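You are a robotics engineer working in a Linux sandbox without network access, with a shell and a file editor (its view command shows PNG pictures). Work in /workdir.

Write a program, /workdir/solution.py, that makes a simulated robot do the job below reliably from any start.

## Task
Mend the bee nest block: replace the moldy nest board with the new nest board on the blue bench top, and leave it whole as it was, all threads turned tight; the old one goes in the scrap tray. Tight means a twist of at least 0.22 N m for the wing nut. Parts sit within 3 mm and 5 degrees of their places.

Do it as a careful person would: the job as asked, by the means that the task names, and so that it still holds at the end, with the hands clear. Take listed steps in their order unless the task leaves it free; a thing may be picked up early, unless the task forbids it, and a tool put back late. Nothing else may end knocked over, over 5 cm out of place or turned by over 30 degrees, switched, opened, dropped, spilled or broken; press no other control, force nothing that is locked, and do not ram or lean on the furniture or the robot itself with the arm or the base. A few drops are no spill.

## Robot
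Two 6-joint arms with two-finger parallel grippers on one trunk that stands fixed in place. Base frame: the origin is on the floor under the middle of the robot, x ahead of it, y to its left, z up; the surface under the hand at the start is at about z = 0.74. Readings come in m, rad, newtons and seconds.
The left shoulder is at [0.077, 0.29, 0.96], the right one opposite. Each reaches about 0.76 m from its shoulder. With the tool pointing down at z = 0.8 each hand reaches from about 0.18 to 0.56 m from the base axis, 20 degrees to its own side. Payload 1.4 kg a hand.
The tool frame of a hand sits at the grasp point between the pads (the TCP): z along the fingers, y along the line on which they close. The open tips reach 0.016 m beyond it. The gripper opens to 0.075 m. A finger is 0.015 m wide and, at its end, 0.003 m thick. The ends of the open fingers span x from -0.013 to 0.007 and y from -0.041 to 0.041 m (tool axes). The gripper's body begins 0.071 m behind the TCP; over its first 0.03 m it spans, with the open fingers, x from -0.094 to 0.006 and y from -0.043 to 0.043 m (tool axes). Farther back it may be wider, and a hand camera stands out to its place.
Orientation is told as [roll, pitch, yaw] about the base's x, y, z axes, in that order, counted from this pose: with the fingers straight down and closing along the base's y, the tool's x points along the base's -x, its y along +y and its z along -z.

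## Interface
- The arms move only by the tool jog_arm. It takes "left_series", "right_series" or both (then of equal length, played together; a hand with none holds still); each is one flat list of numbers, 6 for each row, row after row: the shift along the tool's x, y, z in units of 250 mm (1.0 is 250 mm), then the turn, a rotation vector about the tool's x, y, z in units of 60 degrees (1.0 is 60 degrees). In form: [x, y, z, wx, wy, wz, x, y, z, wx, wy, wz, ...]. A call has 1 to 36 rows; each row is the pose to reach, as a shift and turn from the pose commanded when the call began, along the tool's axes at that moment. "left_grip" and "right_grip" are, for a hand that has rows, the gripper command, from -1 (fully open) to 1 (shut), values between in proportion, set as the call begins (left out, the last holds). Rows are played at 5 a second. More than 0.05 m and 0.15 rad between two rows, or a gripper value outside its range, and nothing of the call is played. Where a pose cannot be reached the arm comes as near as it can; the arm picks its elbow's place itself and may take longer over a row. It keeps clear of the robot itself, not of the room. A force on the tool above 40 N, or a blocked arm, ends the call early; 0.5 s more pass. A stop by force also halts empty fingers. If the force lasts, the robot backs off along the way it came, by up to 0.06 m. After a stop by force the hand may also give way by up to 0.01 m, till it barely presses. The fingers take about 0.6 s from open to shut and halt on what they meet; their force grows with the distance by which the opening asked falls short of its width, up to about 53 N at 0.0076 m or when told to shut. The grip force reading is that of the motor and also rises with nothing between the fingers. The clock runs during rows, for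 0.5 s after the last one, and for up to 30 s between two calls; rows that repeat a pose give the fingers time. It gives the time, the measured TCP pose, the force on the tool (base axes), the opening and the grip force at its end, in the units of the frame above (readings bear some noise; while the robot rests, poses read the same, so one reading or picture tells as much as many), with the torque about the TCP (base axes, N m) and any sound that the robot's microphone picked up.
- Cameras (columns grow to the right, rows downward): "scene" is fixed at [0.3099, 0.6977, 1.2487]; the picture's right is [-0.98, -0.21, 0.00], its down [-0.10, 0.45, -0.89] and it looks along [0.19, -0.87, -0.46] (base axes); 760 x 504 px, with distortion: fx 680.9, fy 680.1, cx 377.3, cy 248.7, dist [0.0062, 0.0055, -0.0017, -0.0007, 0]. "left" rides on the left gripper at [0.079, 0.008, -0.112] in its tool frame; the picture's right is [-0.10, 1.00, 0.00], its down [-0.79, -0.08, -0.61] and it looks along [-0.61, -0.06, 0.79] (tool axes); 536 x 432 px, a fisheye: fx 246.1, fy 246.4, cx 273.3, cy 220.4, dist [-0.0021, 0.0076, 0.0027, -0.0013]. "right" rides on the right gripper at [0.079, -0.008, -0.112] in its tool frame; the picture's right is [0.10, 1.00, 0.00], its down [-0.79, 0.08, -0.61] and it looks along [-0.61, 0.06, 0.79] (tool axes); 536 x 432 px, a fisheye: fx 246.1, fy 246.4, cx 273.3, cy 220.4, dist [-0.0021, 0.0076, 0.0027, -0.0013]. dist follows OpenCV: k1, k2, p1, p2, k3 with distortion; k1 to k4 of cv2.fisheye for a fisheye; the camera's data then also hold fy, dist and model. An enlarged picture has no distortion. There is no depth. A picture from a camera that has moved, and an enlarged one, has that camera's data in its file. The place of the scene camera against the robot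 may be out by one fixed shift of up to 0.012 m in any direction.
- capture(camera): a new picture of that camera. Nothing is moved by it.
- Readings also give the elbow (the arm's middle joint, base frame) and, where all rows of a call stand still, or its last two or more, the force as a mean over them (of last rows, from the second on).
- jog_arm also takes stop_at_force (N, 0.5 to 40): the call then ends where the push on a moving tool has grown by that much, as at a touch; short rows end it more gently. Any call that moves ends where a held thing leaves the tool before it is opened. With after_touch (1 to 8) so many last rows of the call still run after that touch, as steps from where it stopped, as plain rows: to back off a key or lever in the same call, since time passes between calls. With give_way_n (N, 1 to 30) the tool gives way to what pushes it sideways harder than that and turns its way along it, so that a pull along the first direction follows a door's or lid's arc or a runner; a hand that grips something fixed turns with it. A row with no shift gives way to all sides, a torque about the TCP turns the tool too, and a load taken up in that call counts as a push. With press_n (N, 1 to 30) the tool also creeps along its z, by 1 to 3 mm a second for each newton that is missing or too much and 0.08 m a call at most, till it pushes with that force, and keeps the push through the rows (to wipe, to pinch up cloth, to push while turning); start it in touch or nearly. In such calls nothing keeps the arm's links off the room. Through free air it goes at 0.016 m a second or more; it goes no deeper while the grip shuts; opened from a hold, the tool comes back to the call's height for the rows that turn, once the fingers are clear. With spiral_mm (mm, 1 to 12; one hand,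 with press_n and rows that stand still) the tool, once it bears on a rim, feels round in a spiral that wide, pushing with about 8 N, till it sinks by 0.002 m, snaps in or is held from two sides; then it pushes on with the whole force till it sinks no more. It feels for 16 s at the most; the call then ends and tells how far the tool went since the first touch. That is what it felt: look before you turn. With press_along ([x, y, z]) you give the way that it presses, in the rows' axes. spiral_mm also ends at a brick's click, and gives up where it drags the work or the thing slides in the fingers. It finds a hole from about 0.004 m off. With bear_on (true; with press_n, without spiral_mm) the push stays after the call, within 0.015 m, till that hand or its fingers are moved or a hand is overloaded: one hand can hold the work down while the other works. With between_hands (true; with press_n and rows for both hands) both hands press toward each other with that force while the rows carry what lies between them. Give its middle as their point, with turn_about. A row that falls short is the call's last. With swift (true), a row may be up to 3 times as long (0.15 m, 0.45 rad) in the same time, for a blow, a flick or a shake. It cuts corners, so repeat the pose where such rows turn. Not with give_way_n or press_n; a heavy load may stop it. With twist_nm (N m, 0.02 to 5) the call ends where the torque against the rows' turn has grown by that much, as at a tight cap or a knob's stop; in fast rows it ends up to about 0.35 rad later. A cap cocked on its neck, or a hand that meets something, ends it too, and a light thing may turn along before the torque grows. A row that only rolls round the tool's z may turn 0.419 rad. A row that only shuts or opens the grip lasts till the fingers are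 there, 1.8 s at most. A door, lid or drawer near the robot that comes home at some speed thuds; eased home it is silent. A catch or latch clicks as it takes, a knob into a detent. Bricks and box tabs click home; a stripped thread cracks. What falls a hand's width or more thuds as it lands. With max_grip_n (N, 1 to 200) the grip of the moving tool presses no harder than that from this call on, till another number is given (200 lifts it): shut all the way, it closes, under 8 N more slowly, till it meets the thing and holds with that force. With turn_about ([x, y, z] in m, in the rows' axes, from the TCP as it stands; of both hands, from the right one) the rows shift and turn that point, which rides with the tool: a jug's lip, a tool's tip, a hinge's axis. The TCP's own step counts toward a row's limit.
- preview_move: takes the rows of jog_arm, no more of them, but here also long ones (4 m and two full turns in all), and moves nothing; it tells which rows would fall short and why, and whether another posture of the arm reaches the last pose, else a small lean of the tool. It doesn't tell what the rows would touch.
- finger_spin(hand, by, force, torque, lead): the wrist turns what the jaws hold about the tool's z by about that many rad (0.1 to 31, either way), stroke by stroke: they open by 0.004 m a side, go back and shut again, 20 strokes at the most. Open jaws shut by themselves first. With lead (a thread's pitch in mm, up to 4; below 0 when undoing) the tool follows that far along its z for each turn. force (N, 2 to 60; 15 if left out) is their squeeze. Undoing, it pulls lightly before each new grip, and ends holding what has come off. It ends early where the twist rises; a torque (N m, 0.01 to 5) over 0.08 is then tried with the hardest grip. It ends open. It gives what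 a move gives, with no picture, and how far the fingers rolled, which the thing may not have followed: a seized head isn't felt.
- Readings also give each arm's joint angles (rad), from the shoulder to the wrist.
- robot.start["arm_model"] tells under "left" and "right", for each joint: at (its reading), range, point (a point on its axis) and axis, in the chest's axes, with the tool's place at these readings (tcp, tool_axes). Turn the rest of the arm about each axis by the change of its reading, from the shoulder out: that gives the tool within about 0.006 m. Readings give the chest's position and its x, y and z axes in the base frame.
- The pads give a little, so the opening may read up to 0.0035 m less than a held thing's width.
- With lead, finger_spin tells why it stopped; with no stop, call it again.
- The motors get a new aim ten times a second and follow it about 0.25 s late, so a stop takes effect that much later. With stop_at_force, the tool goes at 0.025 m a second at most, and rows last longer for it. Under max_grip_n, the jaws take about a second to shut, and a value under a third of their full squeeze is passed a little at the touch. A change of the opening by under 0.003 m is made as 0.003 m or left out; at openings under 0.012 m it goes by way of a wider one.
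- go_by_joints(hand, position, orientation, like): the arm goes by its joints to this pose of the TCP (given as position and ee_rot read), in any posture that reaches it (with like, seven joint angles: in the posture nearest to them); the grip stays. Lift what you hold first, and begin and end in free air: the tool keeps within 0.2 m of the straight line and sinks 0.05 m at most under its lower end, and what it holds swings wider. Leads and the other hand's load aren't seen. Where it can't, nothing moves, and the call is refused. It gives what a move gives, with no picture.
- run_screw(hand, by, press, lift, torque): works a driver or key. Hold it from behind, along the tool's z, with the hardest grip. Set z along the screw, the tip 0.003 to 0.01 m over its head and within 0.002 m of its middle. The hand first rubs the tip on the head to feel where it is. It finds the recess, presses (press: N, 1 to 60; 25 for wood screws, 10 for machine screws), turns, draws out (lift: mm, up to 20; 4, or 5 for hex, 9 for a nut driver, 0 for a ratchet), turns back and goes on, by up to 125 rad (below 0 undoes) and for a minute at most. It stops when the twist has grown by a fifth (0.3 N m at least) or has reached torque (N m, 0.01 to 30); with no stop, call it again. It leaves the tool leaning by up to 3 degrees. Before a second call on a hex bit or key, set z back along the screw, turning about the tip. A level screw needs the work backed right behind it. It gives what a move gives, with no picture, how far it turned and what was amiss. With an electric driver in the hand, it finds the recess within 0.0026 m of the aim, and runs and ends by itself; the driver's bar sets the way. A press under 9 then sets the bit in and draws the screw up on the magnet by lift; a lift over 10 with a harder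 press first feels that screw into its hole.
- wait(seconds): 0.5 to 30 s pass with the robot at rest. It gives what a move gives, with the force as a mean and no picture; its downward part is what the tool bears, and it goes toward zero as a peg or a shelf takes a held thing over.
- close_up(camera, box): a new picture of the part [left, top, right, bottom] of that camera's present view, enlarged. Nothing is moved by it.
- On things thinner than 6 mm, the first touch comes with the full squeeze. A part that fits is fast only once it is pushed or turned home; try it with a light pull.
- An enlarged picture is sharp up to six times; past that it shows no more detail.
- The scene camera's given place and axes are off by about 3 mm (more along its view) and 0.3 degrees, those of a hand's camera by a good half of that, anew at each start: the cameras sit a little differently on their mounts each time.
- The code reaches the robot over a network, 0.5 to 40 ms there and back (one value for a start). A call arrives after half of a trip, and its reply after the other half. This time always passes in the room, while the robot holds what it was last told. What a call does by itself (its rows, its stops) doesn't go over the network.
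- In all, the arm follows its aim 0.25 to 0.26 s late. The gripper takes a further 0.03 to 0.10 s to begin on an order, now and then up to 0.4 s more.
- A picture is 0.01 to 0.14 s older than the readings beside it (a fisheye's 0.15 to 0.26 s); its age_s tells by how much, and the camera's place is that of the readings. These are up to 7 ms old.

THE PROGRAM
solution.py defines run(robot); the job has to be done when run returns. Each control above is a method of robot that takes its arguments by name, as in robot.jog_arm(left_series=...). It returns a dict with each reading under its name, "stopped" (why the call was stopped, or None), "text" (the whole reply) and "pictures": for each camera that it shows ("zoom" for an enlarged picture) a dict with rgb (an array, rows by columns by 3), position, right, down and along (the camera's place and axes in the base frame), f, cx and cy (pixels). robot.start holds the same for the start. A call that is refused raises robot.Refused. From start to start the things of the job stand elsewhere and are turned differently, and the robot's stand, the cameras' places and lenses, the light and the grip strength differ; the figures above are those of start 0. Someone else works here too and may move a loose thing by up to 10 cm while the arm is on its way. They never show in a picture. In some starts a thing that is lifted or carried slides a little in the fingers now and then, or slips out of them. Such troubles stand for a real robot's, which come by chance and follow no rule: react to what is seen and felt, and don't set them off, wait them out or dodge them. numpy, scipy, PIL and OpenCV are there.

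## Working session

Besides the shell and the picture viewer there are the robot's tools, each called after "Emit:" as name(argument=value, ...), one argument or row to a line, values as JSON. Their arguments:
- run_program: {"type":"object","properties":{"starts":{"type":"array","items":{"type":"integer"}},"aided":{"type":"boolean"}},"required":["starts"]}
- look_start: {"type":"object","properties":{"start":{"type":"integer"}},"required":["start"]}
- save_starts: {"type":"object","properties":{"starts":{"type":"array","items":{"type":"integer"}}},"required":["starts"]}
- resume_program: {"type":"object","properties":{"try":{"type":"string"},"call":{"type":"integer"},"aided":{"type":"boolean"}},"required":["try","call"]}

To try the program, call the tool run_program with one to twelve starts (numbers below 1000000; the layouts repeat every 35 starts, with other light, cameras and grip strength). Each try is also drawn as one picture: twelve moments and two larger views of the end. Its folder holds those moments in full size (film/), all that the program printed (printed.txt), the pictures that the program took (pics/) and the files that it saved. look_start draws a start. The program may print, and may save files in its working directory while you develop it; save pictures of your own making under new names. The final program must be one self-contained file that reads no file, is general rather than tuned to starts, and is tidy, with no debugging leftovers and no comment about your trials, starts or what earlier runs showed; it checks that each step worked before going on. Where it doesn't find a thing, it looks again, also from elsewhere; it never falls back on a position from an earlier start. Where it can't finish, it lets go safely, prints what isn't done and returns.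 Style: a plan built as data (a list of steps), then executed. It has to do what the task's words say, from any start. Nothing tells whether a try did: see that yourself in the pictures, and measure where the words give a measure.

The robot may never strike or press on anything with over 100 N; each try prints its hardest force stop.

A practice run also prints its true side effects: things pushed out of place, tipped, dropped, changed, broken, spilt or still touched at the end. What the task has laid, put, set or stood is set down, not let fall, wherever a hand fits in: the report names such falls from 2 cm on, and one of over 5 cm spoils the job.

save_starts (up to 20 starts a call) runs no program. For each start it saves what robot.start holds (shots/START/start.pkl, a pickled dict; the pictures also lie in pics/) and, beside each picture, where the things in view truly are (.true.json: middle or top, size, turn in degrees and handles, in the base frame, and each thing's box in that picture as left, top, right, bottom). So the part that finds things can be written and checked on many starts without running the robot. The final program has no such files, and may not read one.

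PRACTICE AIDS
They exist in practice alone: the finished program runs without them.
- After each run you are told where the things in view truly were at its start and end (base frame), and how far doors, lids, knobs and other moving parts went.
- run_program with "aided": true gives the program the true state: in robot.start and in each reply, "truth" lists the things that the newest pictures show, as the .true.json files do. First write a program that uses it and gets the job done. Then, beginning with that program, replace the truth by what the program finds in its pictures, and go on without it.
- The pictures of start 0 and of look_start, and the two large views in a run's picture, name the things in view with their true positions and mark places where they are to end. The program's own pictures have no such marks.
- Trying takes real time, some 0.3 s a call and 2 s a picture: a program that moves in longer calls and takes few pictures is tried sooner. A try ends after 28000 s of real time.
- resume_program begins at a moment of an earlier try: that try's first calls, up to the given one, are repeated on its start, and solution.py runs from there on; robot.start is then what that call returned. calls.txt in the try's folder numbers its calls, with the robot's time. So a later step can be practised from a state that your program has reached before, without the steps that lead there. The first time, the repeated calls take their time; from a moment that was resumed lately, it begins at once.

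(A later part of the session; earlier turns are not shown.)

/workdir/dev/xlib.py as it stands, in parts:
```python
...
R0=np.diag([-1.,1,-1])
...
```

View /workdir/dev/v.png

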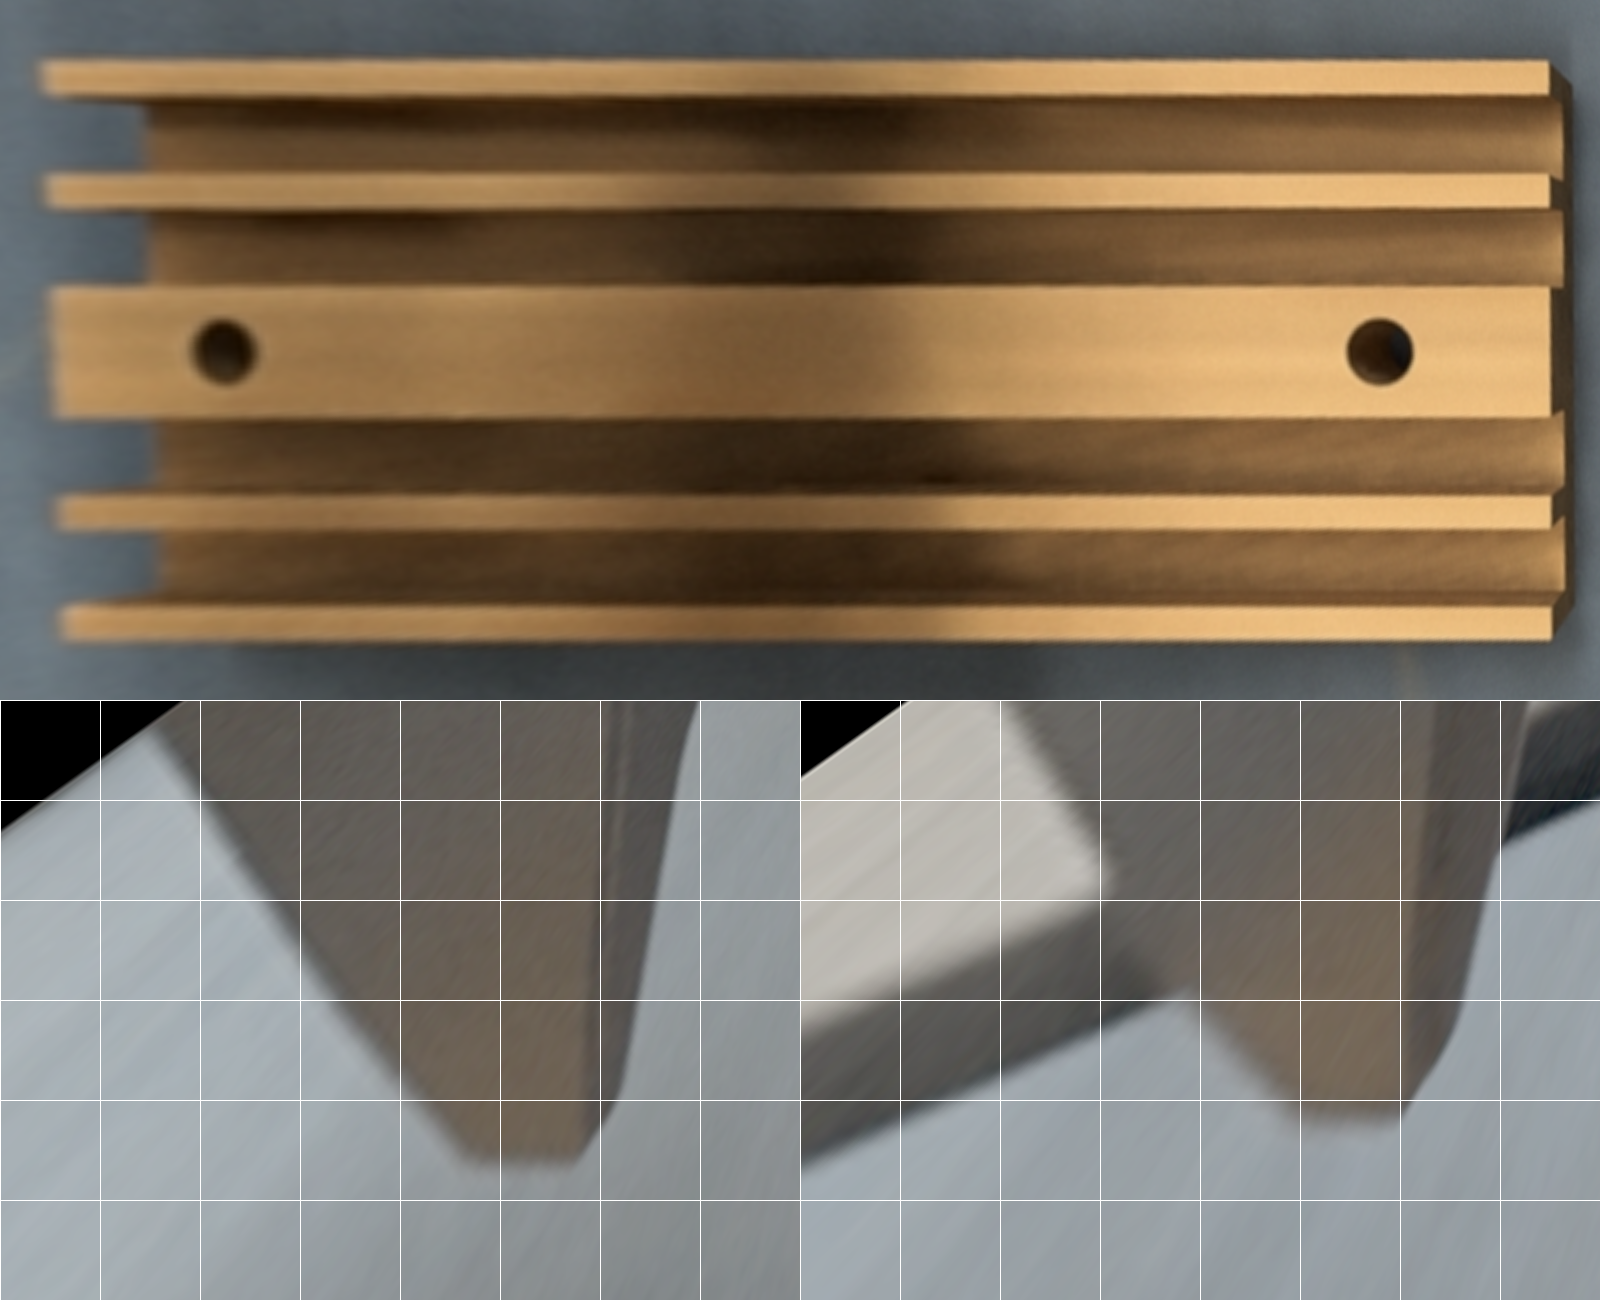

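```bash
cd /workdir; cat > dev/an6.py <<'E'
import sys,pickle,numpy as np
sys.path.insert(0,'dev'); from kin import *
np.set_printoptions(precision=2,suppress=True,linewidth=200)
for n in (1,8):
    st=pickle.load(open(f'shots/{n}/start.pkl','rb')); K=Kin(st,'left')
    log=pickle.load(open(f'runs/010_start{n}/log.pkl','rb')); E=[];Tq=[]
    for tag,r in log:
        if isinstance(tag,tuple):
            q=np.array(r['left_joint angles'])[[0,1,3,4,5,6]]
            p=np.array(r['left_position']); R=Rot.from_euler('xyz',r['left_ee_rot']).as_matrix()@R0
            qm,_=K.ik(p,R,q); qc,e=K.ik(tag[1],tag[2],q)
            J=np.array([np.r_[(K.fk(qm+1e-6*v)[0]-K.fk(qm)[0]),Rot.from_matrix(K.fk(qm+1e-6*v)[1]@K.fk(qm)[1].T).as_rotvec()]/1e-6 for v in np.eye(6)])
            E.append(qc-qm); Tq.append(J@np.r_[r['left_force'],r['left_wrist_torque']])
    E=np.array(E);Tq=np.array(Tq)
    for j in range(6):
        a=np.polyfit(E[:,j],Tq[:,j],1); print(n,j,a,np.corrcoef(E[:,j],Tq[:,j])[0,1].round(2),'max tq',abs(Tq[:,j]).max().round(2))
import json
for n in range(0,35,4):
    st=pickle.load(open(f'shots/{n}/start.pkl','rb'))
    for s in('left','right'):
        p=st['pictures'][s]; R=Rot.from_euler('xyz',st[s+'_ee_rot']).as_matrix()@R0
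        print(n,s,R.T@(p['position']-st[s+'_position'])*1e3,R.T@p['along'],R.T@p['right'],p['f'],p['cx'],p['cy'],p['dist'],p['rgb'].shape,p['age_s'])
E
python3 dev/an6.py
```

```text
1 0 [-31.37   0.01] -0.45 max tq 0.69
1 1 [19.2  0. ] 0.54 max tq 0.85
1 2 [-73.13   0.06] -0.86 max tq 1.66
1 3 [49.1   0.19] 0.59 max tq 1.12
1 4 [0.14 0.01] 0.01 max tq 0.39
1 5 [-2.12 -0.02] -0.15 max tq 0.21
8 0 [-18.65   0.03] -0.3 max tq 0.57
8 1 [28.16 -0.05] 0.71 max tq 1.12
8 2 [-64.1   -0.09] -0.74 max tq 1.88
8 3 [33.18  0.19] 0.32 max tq 1.43
8 4 [-5.02  0.  ] -0.24 max tq 0.24
8 5 [-4.56 -0.04] -0.2 max tq 0.3
0 left [  78.31    7.27 -112.93] [-0.61 -0.06  0.79] [-0.1  1.   0. ] 246.1 273.3 220.4 [-0.    0.01  0.   -0.  ] (432, 536, 3) 0.215
0 right [  79.35   -7.56 -111.57] [-0.61  0.06  0.79] [0.1 1.  0. ] 246.1 273.3 220.4 [-0.    0.01  0.   -0.  ] (432, 536, 3) 0.17
4 left [  79.28    8.48 -112.96] [-0.61 -0.06  0.79] [-0.1  1.   0. ] 246.1 273.3 220.4 [-0.    0.01  0.   -0.  ] (432, 536, 3) 0.185
4 right [  79.07   -8.11 -111.81] [-0.61  0.06  0.79] [0.1 1.  0. ] 246.1 273.3 220.4 [-0.    0.01  0.   -0.  ] (432, 536, 3) 0.193
8 left [  79.79    7.   -112.78] [-0.61 -0.06  0.79] [-0.1  1.  -0. ] 246.1 273.3 220.4 [-0.    0.01  0.   -0.  ] (432, 536, 3) 0.184
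8 right [  79.25   -7.3  -111.54] [-0.61  0.06  0.79] [ 0.1  1.  -0. ] 246.1 273.3 220.4 [-0.    0.01  0.   -0.  ] (432, 536, 3) 0.24
12 left [  79.15    8.54 -112.72] [-0.61 -0.06  0.79] [-0.1  1.   0. ] 246.1 273.3 220.4 [-0.    0.01  0.   -0.  ] (432, 536, 3) 0.2
12 right [  78.55   -7.92 -111.97] [-0.61  0.06  0.79] [0.1 1.  0. ] 246.1 273.3 220.4 [-0.    0.01  0.   -0.  ] (432, 536, 3) 0.199
16 left [  78.58    7.68 -112.65] [-0.61 -0.06  0.79] [-0.1  1.  -0. ] 246.1 273.3 220.4 [-0.    0.01  0.   -0.  ] (432, 536, 3) 0.224
16 right [  79.23   -8.02 -112.  ] [-0.61  0.06  0.79] [ 0.1   0.99 -0.  ] 246.1 273.3 220.4 [-0.    0.01  0.   -0.  ] (432, 536, 3) 0.222
20 left [  79.82    7.92 -113.11] [-0.61 -0.06  0.79] [-0.1  1.   0. ] 246.1 273.3 220.4 [-0.    0.01  0.   -0.  ] (432, 536, 3) 0.199
20 right [  78.52   -7.83 -111.78] [-0.61  0.06  0.79] [ 0.1  1.  -0. ] 246.1 273.3 220.4 [-0.    0.01  0.   -0.  ] (432, 536, 3) 0.171
24 left [  78.22    8.22 -112.79] [-0.61 -0.06  0.79] [-0.1  1.  -0. ] 246.1 273.3 220.4 [-0.    0.01  0.   -0.  ] (432, 536, 3) 0.207
24 right [  79.53   -8.08 -112.12] [-0.61  0.06  0.79] [ 0.1  1.  -0. ] 246.1 273.3 220.4 [-0.    0.01  0.   -0.  ] (432, 536, 3) 0.204
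28 left [  79.84    7.75 -112.87] [-0.61 -0.06  0.79] [-0.1  1.   0. ] 246.1 273.3 220.4 [-0.    0.01  0.   -0.  ] (432, 536, 3) 0.166
28 right [  78.61   -7.55 -112.05] [-0.61  0.06  0.79] [0.1 1.  0. ] 246.1 273.3 220.4 [-0.    0.01  0.   -0.  ] (432, 536, 3) 0.203
32 left [  78.59    7.   -112.74] [-0.61 -0.06  0.79] [-0.1  1.  -0. ] 246.1 273.3 220.4 [-0.    0.01  0.   -0.  ] (432, 536, 3) 0.184
32 right [  79.05   -7.53 -112.44] [-0.61  0.06  0.79] [ 0.1  1.  -0. ] 246.1 273.3 220.4 [-0.    0.01  0.   -0.  ] (432, 536, 3) 0.226
```

```bash
cd /workdir; ls; ls dev runs; cat dev/kin.py; cat dev/xlib.py
```

```text
dev
pics
runs
shots
solution.py
start0
dev:
an1.py
an2.py
an3.py
an4.py
an5.py
an6.py
e1.py
e2.py
e3.py
e4.py
e5.py
e6.py
err.pkl
kin.py
m0.png
m12.png
m24.png
mm.py
mont.py
tab.py
v.png
vis0.py
xlib.py

runs:
002_start1
004_start12
005_start21
006_start21
007_start21
008_start21
009_start21
010_start1
010_start34
010_start8
010_start9
import numpy as np
from scipy.spatial.transform import Rotation as Rot
from scipy.optimize import least_squares
R0=np.diag([-1.,1,-1])
def rv(v): return Rot.from_rotvec(v).as_matrix()
class Kin:
    def __init__(s,start,side):
        m=start['arm_model'][side]; k=[0,1,3,4,5,6]
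        s.at=np.array(m['at'])[k]; s.rng=np.array(m['range'])[k]
        s.pt=np.array(m['point'])[k]+start['chest position']; s.ax=np.array(m['axis'])[k]
        s.ax/=np.linalg.norm(s.ax,axis=1)[:,None]
        s.tcp=np.array(m['tcp'])+start['chest position']; s.R=Rot.from_matrix(np.array(m['tool_axes']).T).as_matrix()
    def fk(s,q):
        R=np.eye(3); t=np.zeros(3)
        for i in range(6):
            Ri=rv(s.ax[i]*(q[i]-s.at[i])); t=t+R@(s.pt[i]-Ri@s.pt[i]); R=R@Ri
        return R@s.tcp+t,R@s.R
    def ik(s,p,R,q0=None):
        def f(q):
            a,b=s.fk(q); return np.r_[a-p,0.2*Rot.from_matrix(b@R.T).as_rotvec()]
        q0=s.at if q0 is None else q0
        r=least_squares(f,np.clip(q0,s.rng[:,0]+1e-3,s.rng[:,1]-1e-3),bounds=(s.rng[:,0],s.rng[:,1]))
        return r.x,np.linalg.norm(r.fun)
def tool(yaw,lean=0): return rv([0,0,np.radians(yaw)])@rv([0,-np.radians(lean),0])@R0
if __name__=='__main__':
    import pickle
    np.set_printoptions(precision=3,suppress=True,linewidth=200)
    st=pickle.load(open('shots/0/start.pkl','rb'))
    K={s:Kin(st,s) for s in('left','right')}
    k=K['left']; print(np.linalg.norm(np.diff(k.pt,axis=0),axis=1)); print(k.fk(np.array([0,0,np.pi/2,np.pi/2,np.pi/2,0])))
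    for c in [(0.355,0.085),(0.405,-0.065),(0.405,-0.015),(0.405,0.035),(0.405,0.085),(0.455,-0.065),(0.455,-0.015),(0.455,0.035),(0.455,0.085),(0.455,0.135),(0.505,-0.065),(0.505,0.035),(0.505,0.085),(0.505,0.135)]:
        c=np.array(c); out=f'{c} '
        for sg in(-1,1):
            n=c+sg*np.array([0.029,0.0502])
            for s in K:
                d=np.hypot(n[0]-0.06,n[1]-(0.3 if s=='left' else -0.3)); out+=f' nut{sg} {s} {d:.3f}'
        for s,y in(('left',60),('left',-120),('right',60)):
            q0=K[s].at.copy(); q0[5]=np.radians(y)*(1 if s=='left' else -1)+0.5
            q,e=K[s].ik(np.r_[c,0.90],tool(y),q0); out+=f' | {s}{y} e={e*1000:.0f} j3={q[2]:.2f}'
        print(out)
    for z in (0.76,0.80,0.865,0.9,0.95,1.0):
        for r in np.arange(0.56,0.3,-0.002):
            q,e=k.ik(np.array([0.06+r-0.044,0.3,z]),tool(0))
            if e<1e-4: print(z,r,q);break
import numpy as np, cv2, pickle
from scipy.spatial.transform import Rotation as Rot
np.set_printoptions(precision=4,suppress=True,linewidth=200)
R0=np.diag([-1.,1,-1])
def rv(v): return Rot.from_rotvec(v).as_matrix()
def lg(R): return Rot.from_matrix(R).as_rotvec()
def tool(yaw,lean=0): return rv([0,0,np.radians(yaw)])@rv([0,-np.radians(lean),0])@R0
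class X:
    def __init__(s,robot):
        s.r=robot; s.s=dict(robot.start); s.log=[]
    def up(s,r,tag=''):
        s.s.update({k:v for k,v in r.items()}); s.log.append((tag,r)); return r
    def pose(s,h):
        return np.array(s.s[h+'_position']), Rot.from_euler('xyz',s.s[h+'_ee_rot']).as_matrix()@R0
    def show(s,h,tag=''):
        d=s.s; print(tag,'t',d['t'],'p',d[h+'_position'],'rot',np.degrees(d[h+'_ee_rot']).round(1),'F',d[h+'_force'],'T',d[h+'_wrist_torque'],'w',d[h+'_width'],d[h+'_gripper_force'],'q',d[h+'_joint angles'],'stop',d['stopped'])
    def rel(s,h,dp,dr=(0,0,0),step=0.03,astep=0.12,hold=0,**kw):
        p,R=s.pose(h); a=R.T@np.array(dp,float); b=R.T@np.array(dr,float)
        n=int(min(36-hold,max(1,np.ceil(np.linalg.norm(a)/step),np.ceil(np.linalg.norm(b)/astep))))
        rows=[np.r_[a*k/n/0.25,b*k/n/np.radians(60)] for k in list(range(1,n+1))+[n]*hold]
        if 'grip' in kw: kw[h+'_grip']=kw.pop('grip')
        return s.up(s.r.jog_arm(**{h+'_series':[float(x) for x in np.concatenate(rows)]},**kw))
    def go(s,h,p,R,n=1,**kw):
        for i in range(n):
            p0,R1=s.pose(h); r=s.rel(h,np.array(p)-p0,lg(R@R1.T),**kw); s.show(h,'go')
        return r
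    def cap(s,c): return s.up(s.r.capture(camera=c),'cap')
    def zoom(s,c,box): return s.up(s.r.close_up(camera=c,box=[int(b) for b in box]),'zoom')
    def truth(s,name): return [t for t in s.s['truth'] if t['name']==name and 'centre' in t]
    def zscene(s,p,w=60):
        c=s.r.start['pictures']['scene'] if 'scene' in s.r.start.get('pictures',{}) else s.cap('scene')['pictures']['scene']
        d=np.array(p)-c['position']; u=c['cx']+c['f']*d@c['right']/(d@c['along']); v=c['cy']+c['f']*d@c['down']/(d@c['along'])
        return s.zoom('scene',[u-w,v-w*.66,u+w,v+w*.66])
    def save(s): pickle.dump(s.log,open('log.pkl','wb'))
def gv(w): return 1-2*w/0.075
def roll(x,h,ang,dz=0,lead=0,step=0.3,**kw):
    n=int(np.ceil(abs(ang)/step)); rows=[np.zeros(6)]*lead+[np.array([0,0,-dz*k/n/0.25,0,0,-ang*k/n/np.radians(60)]) for k in range(1,n+1)]
    if 'grip' in kw: kw[h+'_grip']=kw.pop('grip')
    return x.up(x.r.jog_arm(**{h+'_series':[float(v) for v in np.concatenate(rows)]},**kw))
def tr(x):
    n=x.truth('wing nut'); f=x.truth('nest block foot')
    print('   TRUE',[(t['centre'],t['yaw'],t['tilt']) for t in n+f])
def orbit(phi,rho=0.0105):
    u=np.array([np.cos(phi),np.sin(phi)])
    return rho*u+np.array([0.0065,0.0035])*np.tanh(3*u)-[0.0005,0]
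```

```bash
cd /workdir; cat dev/vis0.py; cat dev/e6.py; cat dev/mm.py; cat shots/0/pics/000_left.true.json | head -150
```

```text
import numpy as np, cv2
from scipy.spatial.transform import Rotation as Rot
from scipy.ndimage import map_coordinates
def rv(v): return Rot.from_rotvec(v).as_matrix()
def lg(R): return Rot.from_matrix(R).as_rotvec()
def frame(p=(0,0,0),R=np.eye(3)):
    T=np.eye(4);T[:3,:3]=R;T[:3,3]=p;return T
inv=np.linalg.inv
def ap(T,P): return np.asarray(P)@T[:3,:3].T+T[:3,3]
def campose(p): return frame(p['position'],Rot.from_matrix(np.array([p['right'],p['down'],p['along']]).T).as_matrix())
def proj(p,X):
    x=X[...,:2]/X[...,2:]
    if p.get('model')=='fisheye':
        r=np.hypot(X[...,0],X[...,1]);t=np.arctan2(r,X[...,2]);k=p['dist']
        x=X[...,:2]*(t*(1+k[0]*t**2+k[1]*t**4+k[2]*t**6+k[3]*t**8)/r)[...,None]
    return x*[p['f'],p.get('fy',p['f'])]+[p['cx'],p['cy']]
def box_edges(lo,hi,step=0.004):
    lo=np.array(lo);hi=np.array(hi);P=[];D=[]
    for a in range(3):
        b,c=(a+1)%3,(a+2)%3
        n=max(2,int((hi[a]-lo[a])/step))
        for u in(lo[b],hi[b]):
            for v in(lo[c],hi[c]):
                q=np.zeros((n,3));q[:,a]=lo[a]+(np.arange(n)+.5)/n*(hi[a]-lo[a]);q[:,b]=u;q[:,c]=v
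                P.append(q);D.append(np.tile(np.eye(3)[a],(n,1)))
    return np.vstack(P),np.vstack(D)
def hidden(P,eye,boxes,eps=2e-4):
    d=eye-P;h=np.zeros(len(P),bool)
    for lo,hi in boxes:
        with np.errstate(all='ignore'):
            a=(np.array(lo)+eps-P)/d;b=(np.array(hi)-eps-P)/d
        t0=np.minimum(a,b).max(1);t1=np.maximum(a,b).min(1)
        h|=(t1>np.maximum(t0,0))&(t0<1)
    return h
def fit(p,T,P,D,boxes,ranges=(30,20,12,6,3,2,2),sig=(0.01,0.1)):
    im=cv2.GaussianBlur(p['rgb'].astype(np.float32),(0,0),0.8)
    T=T.copy()
    for R in ranges:
        vis=~hidden(P,inv(T)[:3,3],boxes);X=ap(T,P[vis]);u=proj(p,X);t=proj(p,ap(T,P[vis]+1e-4*D[vis]))-u
        n=t[:,::-1]*[1,-1];n/=np.linalg.norm(n,axis=1)[:,None]
        s=np.arange(-R-1,R+1.1,0.5);q=u[:,None]+s[None,:,None]*n[:,None]
        pr=cv2.remap(im,q[...,0].astype('f'),q[...,1].astype('f'),cv2.INTER_LINEAR,borderMode=cv2.BORDER_REPLICATE)
        g=np.linalg.norm(pr[:,2:]-pr[:,:-2],axis=2);s=s[1:-1]
        k=(g*np.exp(-.5*(s/R)**2))[:,1:-1].argmax(1)+1;i=np.arange(len(k))
        a,b,c=g[i,k-1],g[i,k],g[i,k+1];off=s[k]+np.clip(.25*(a-c)/np.minimum(a-2*b+c,-1e-6),-.5,.5)
        H,W=im.shape[:2];ok=(b>6)&(u[:,0]>2)&(u[:,1]>2)&(u[:,0]<W-3)&(u[:,1]<H-3)&(pr[:,[0,-1]].max(2).min(1)>55)
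        J=[]
        for j in range(6):
            e=np.zeros(6);e[j]=1e-5;J.append(((proj(p,ap(T@frame(e[:3],rv(e[3:])),P[vis]))-u)*n).sum(1)/1e-5)
        J=np.array(J).T;d=np.zeros(6);w=ok*1.
        for it in range(6):
            A=(J.T*w)@J+np.diag([1/sig[0]**2]*3+[1/sig[1]**2]*3);d=np.linalg.solve(A,(J.T*w)@off)
            r=off-J@d;w=ok/(1+(r/(0.15*R))**2)
        T=T@frame(d[:3],rv(d[3:]))
    return T,np.median(abs(r[ok])),(abs(r[ok])<1).mean(),u[ok&(abs(r)<1)]
def run(robot):
    import time
    x=X(robot); h='left'
    c=np.array(x.truth('roof board')[0]['centre'])
    print(robot.preview_move(left_series=[0,0,0,0,0,0])['text'])
    print(robot.preview_move(left_series=[-2,0,0,0,0,0])['text'])
    P=np.array([c[0]-0.01,c[1],0.93]); R=tool(60)
    r=x.up(robot.go_by_joints(hand=h,position=[float(v) for v in P],orientation=[0,0,np.radians(60)]),('cmd',P,R)); print(r['text'])
    st={'P':P,'R':R}
    def to(p,R1,hold=1,step=0.03):
        P,R=st['P'],st['R']; a=R.T@(p-P); b=lg(R.T@R1)
        n=int(min(34,max(1,np.ceil(np.linalg.norm(a)/step),np.ceil(np.linalg.norm(b)/0.14))))
        rows=[np.r_[a*k/n/0.25,b*k/n/np.radians(60)] for k in list(range(1,n+1))+[n]*hold]
        x.up(robot.jog_arm(**{h+'_series':[float(v) for v in np.concatenate(rows)]}),('cmd',p,R1)); st['P'],st['R']=p,R1
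    rng=np.random.default_rng(1)
    def shot():
        x.zoom(h,[150,40,390,280])
    shot(); x.cap(h)
    for k in range(10):
        to(P+rng.normal(0,0.012,3)*[1,1,0.5],rv(rng.normal(0,0.03,3))@R); shot()
    for k in range(12):
        to(st['P']+rng.normal(0,0.003,3),rv(rng.normal(0,0.01,3))@st['R'])
    x.up(robot.wait(seconds=2),('cmd',st['P'],st['R']))
    for yaw,lean in((60,15),(30,0),(-30,0),(-75,0),(-120,0),(-120,15),(-30,0)):
        to(P+[-0.01,0.01,0],tool(yaw,lean)); shot()
    x.cap(h)
    b=[t for t in x.truth('nest board') if t['centre'][2]<0.75][0]; yb=(b['yaw']+90+120)%180-120
    to(np.r_[b['centre'][:2],0.92],tool(yb,10)); x.cap(h)
    to(np.r_[b['centre'][:2],0.82],tool(yb,10)); shot();x.cap(h)
    to(np.r_[b['centre'][:2],0.79],tool(yb,10)); shot()
    x.save()
#!/usr/bin/env python3
# montage: mm.py cols height files...
import sys,cv2,numpy as np,os
cols=int(sys.argv[1]); H=int(sys.argv[2]); I=[]
for f in sys.argv[3:]:
    im=cv2.imread(f); im=cv2.resize(im,(int(im.shape[1]*H/im.shape[0]),H),interpolation=cv2.INTER_AREA)
    cv2.putText(im,os.path.basename(f)[:-4][:40],(3,16),0,0.55,(0,255,0),1,cv2.LINE_AA); I.append(im)
rows=[np.hstack(I[i:i+cols]) for i in range(0,len(I),cols)]
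W=max(r.shape[1] for r in rows)
cv2.imwrite('/workdir/dev/v.png',np.vstack([np.pad(r,((0,0),(0,W-r.shape[1]),(0,0))) for r in rows]))
{"time_s": 0.0, "things": [{"name": "nest board", "centre": [0.455, 0.035, 0.769], "size": [0.058, 0.15, 0.015], "yaw": -30.0, "tilt": 0, "foot_top_z": [0.762, 0.777], "box": [186, 172, 273, 207]}, {"name": "nest board", "centre": [0.455, 0.035, 0.784], "size": [0.058, 0.15, 0.015], "yaw": -30.0, "tilt": 0, "foot_top_z": [0.777, 0.792], "box": [183, 176, 273, 212]}, {"name": "nest board", "centre": [0.565, 0.191, 0.747], "size": [0.058, 0.15, 0.015], "yaw": -88.0, "tilt": 0, "foot_top_z": [0.74, 0.755], "box": [299, 197, 331, 261]}, {"name": "nest board", "centre": [0.455, 0.035, 0.814], "size": [0.058, 0.15, 0.015], "yaw": -30.0, "tilt": 0, "foot_top_z": [0.807, 0.822], "box": [178, 186, 273, 223]}, {"name": "nest board", "centre": [0.455, 0.035, 0.829], "size": [0.058, 0.15, 0.015], "yaw": -30.0, "tilt": 0, "foot_top_z": [0.822, 0.837], "box": [175, 192, 273, 229]}, {"name": "roof board", "centre": [0.455, 0.035, 0.845], "size": [0.058, 0.16, 0.016], "yaw": -30.0, "tilt": 0, "foot_top_z": [0.837, 0.853], "box": [164, 196, 277, 263]}, {"name": "wing nut", "centre": [0.426, -0.015, 0.862], "size": [0.034, 0.013, 0.019], "yaw": -30.0, "tilt": 0, "foot_top_z": [0.853, 0.872]}, {"name": "wing nut", "centre": [0.484, 0.085, 0.862], "size": [0.034, 0.013, 0.019], "yaw": -30.0, "tilt": 0, "foot_top_z": [0.853, 0.872], "box": [250, 244, 261, 263]}, {"name": "moldy nest board", "centre": [0.455, 0.035, 0.799], "size": [0.058, 0.15, 0.015], "yaw": -30.0, "tilt": 0, "foot_top_z": [0.792, 0.807], "box": [181, 181, 273, 217]}, {"name": "scrap tray", "top": [0.561, -0.2, 0.744], "size": [0.119, 0.209], "yaw": -118.0}, {"name": "nest block foot", "centre":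 [0.455, 0.035, 0.804], "size": [0.1, 0.19, 0.129], "yaw": -30.0, "tilt": 0, "foot_top_z": [0.74, 0.869], "box": [173, 150, 289, 256]}, {"name": "escape cone", "centre": [0.32, -0.4, 0.766], "size": [0.036, 0.036, 0.052], "yaw": -90.0, "tilt": 0, "foot_top_z": [0.74, 0.792], "box": [25, 166, 45, 188]}, {"name": "scrap tray", "centre": [0.561, -0.2, 0.751], "size": [0.125, 0.215, 0.022], "yaw": -118.0, "tilt": 0, "foot_top_z": [0.74, 0.762], "box": [114, 203, 168, 278]}, {"name": "escape cone", "centre": [0.32, -0.47, 0.766], "size": [0.036, 0.036, 0.052], "yaw": -90.0, "tilt": 0, "foot_top_z": [0.74, 0.792], "box": [12, 174, 30, 194]}]}
```

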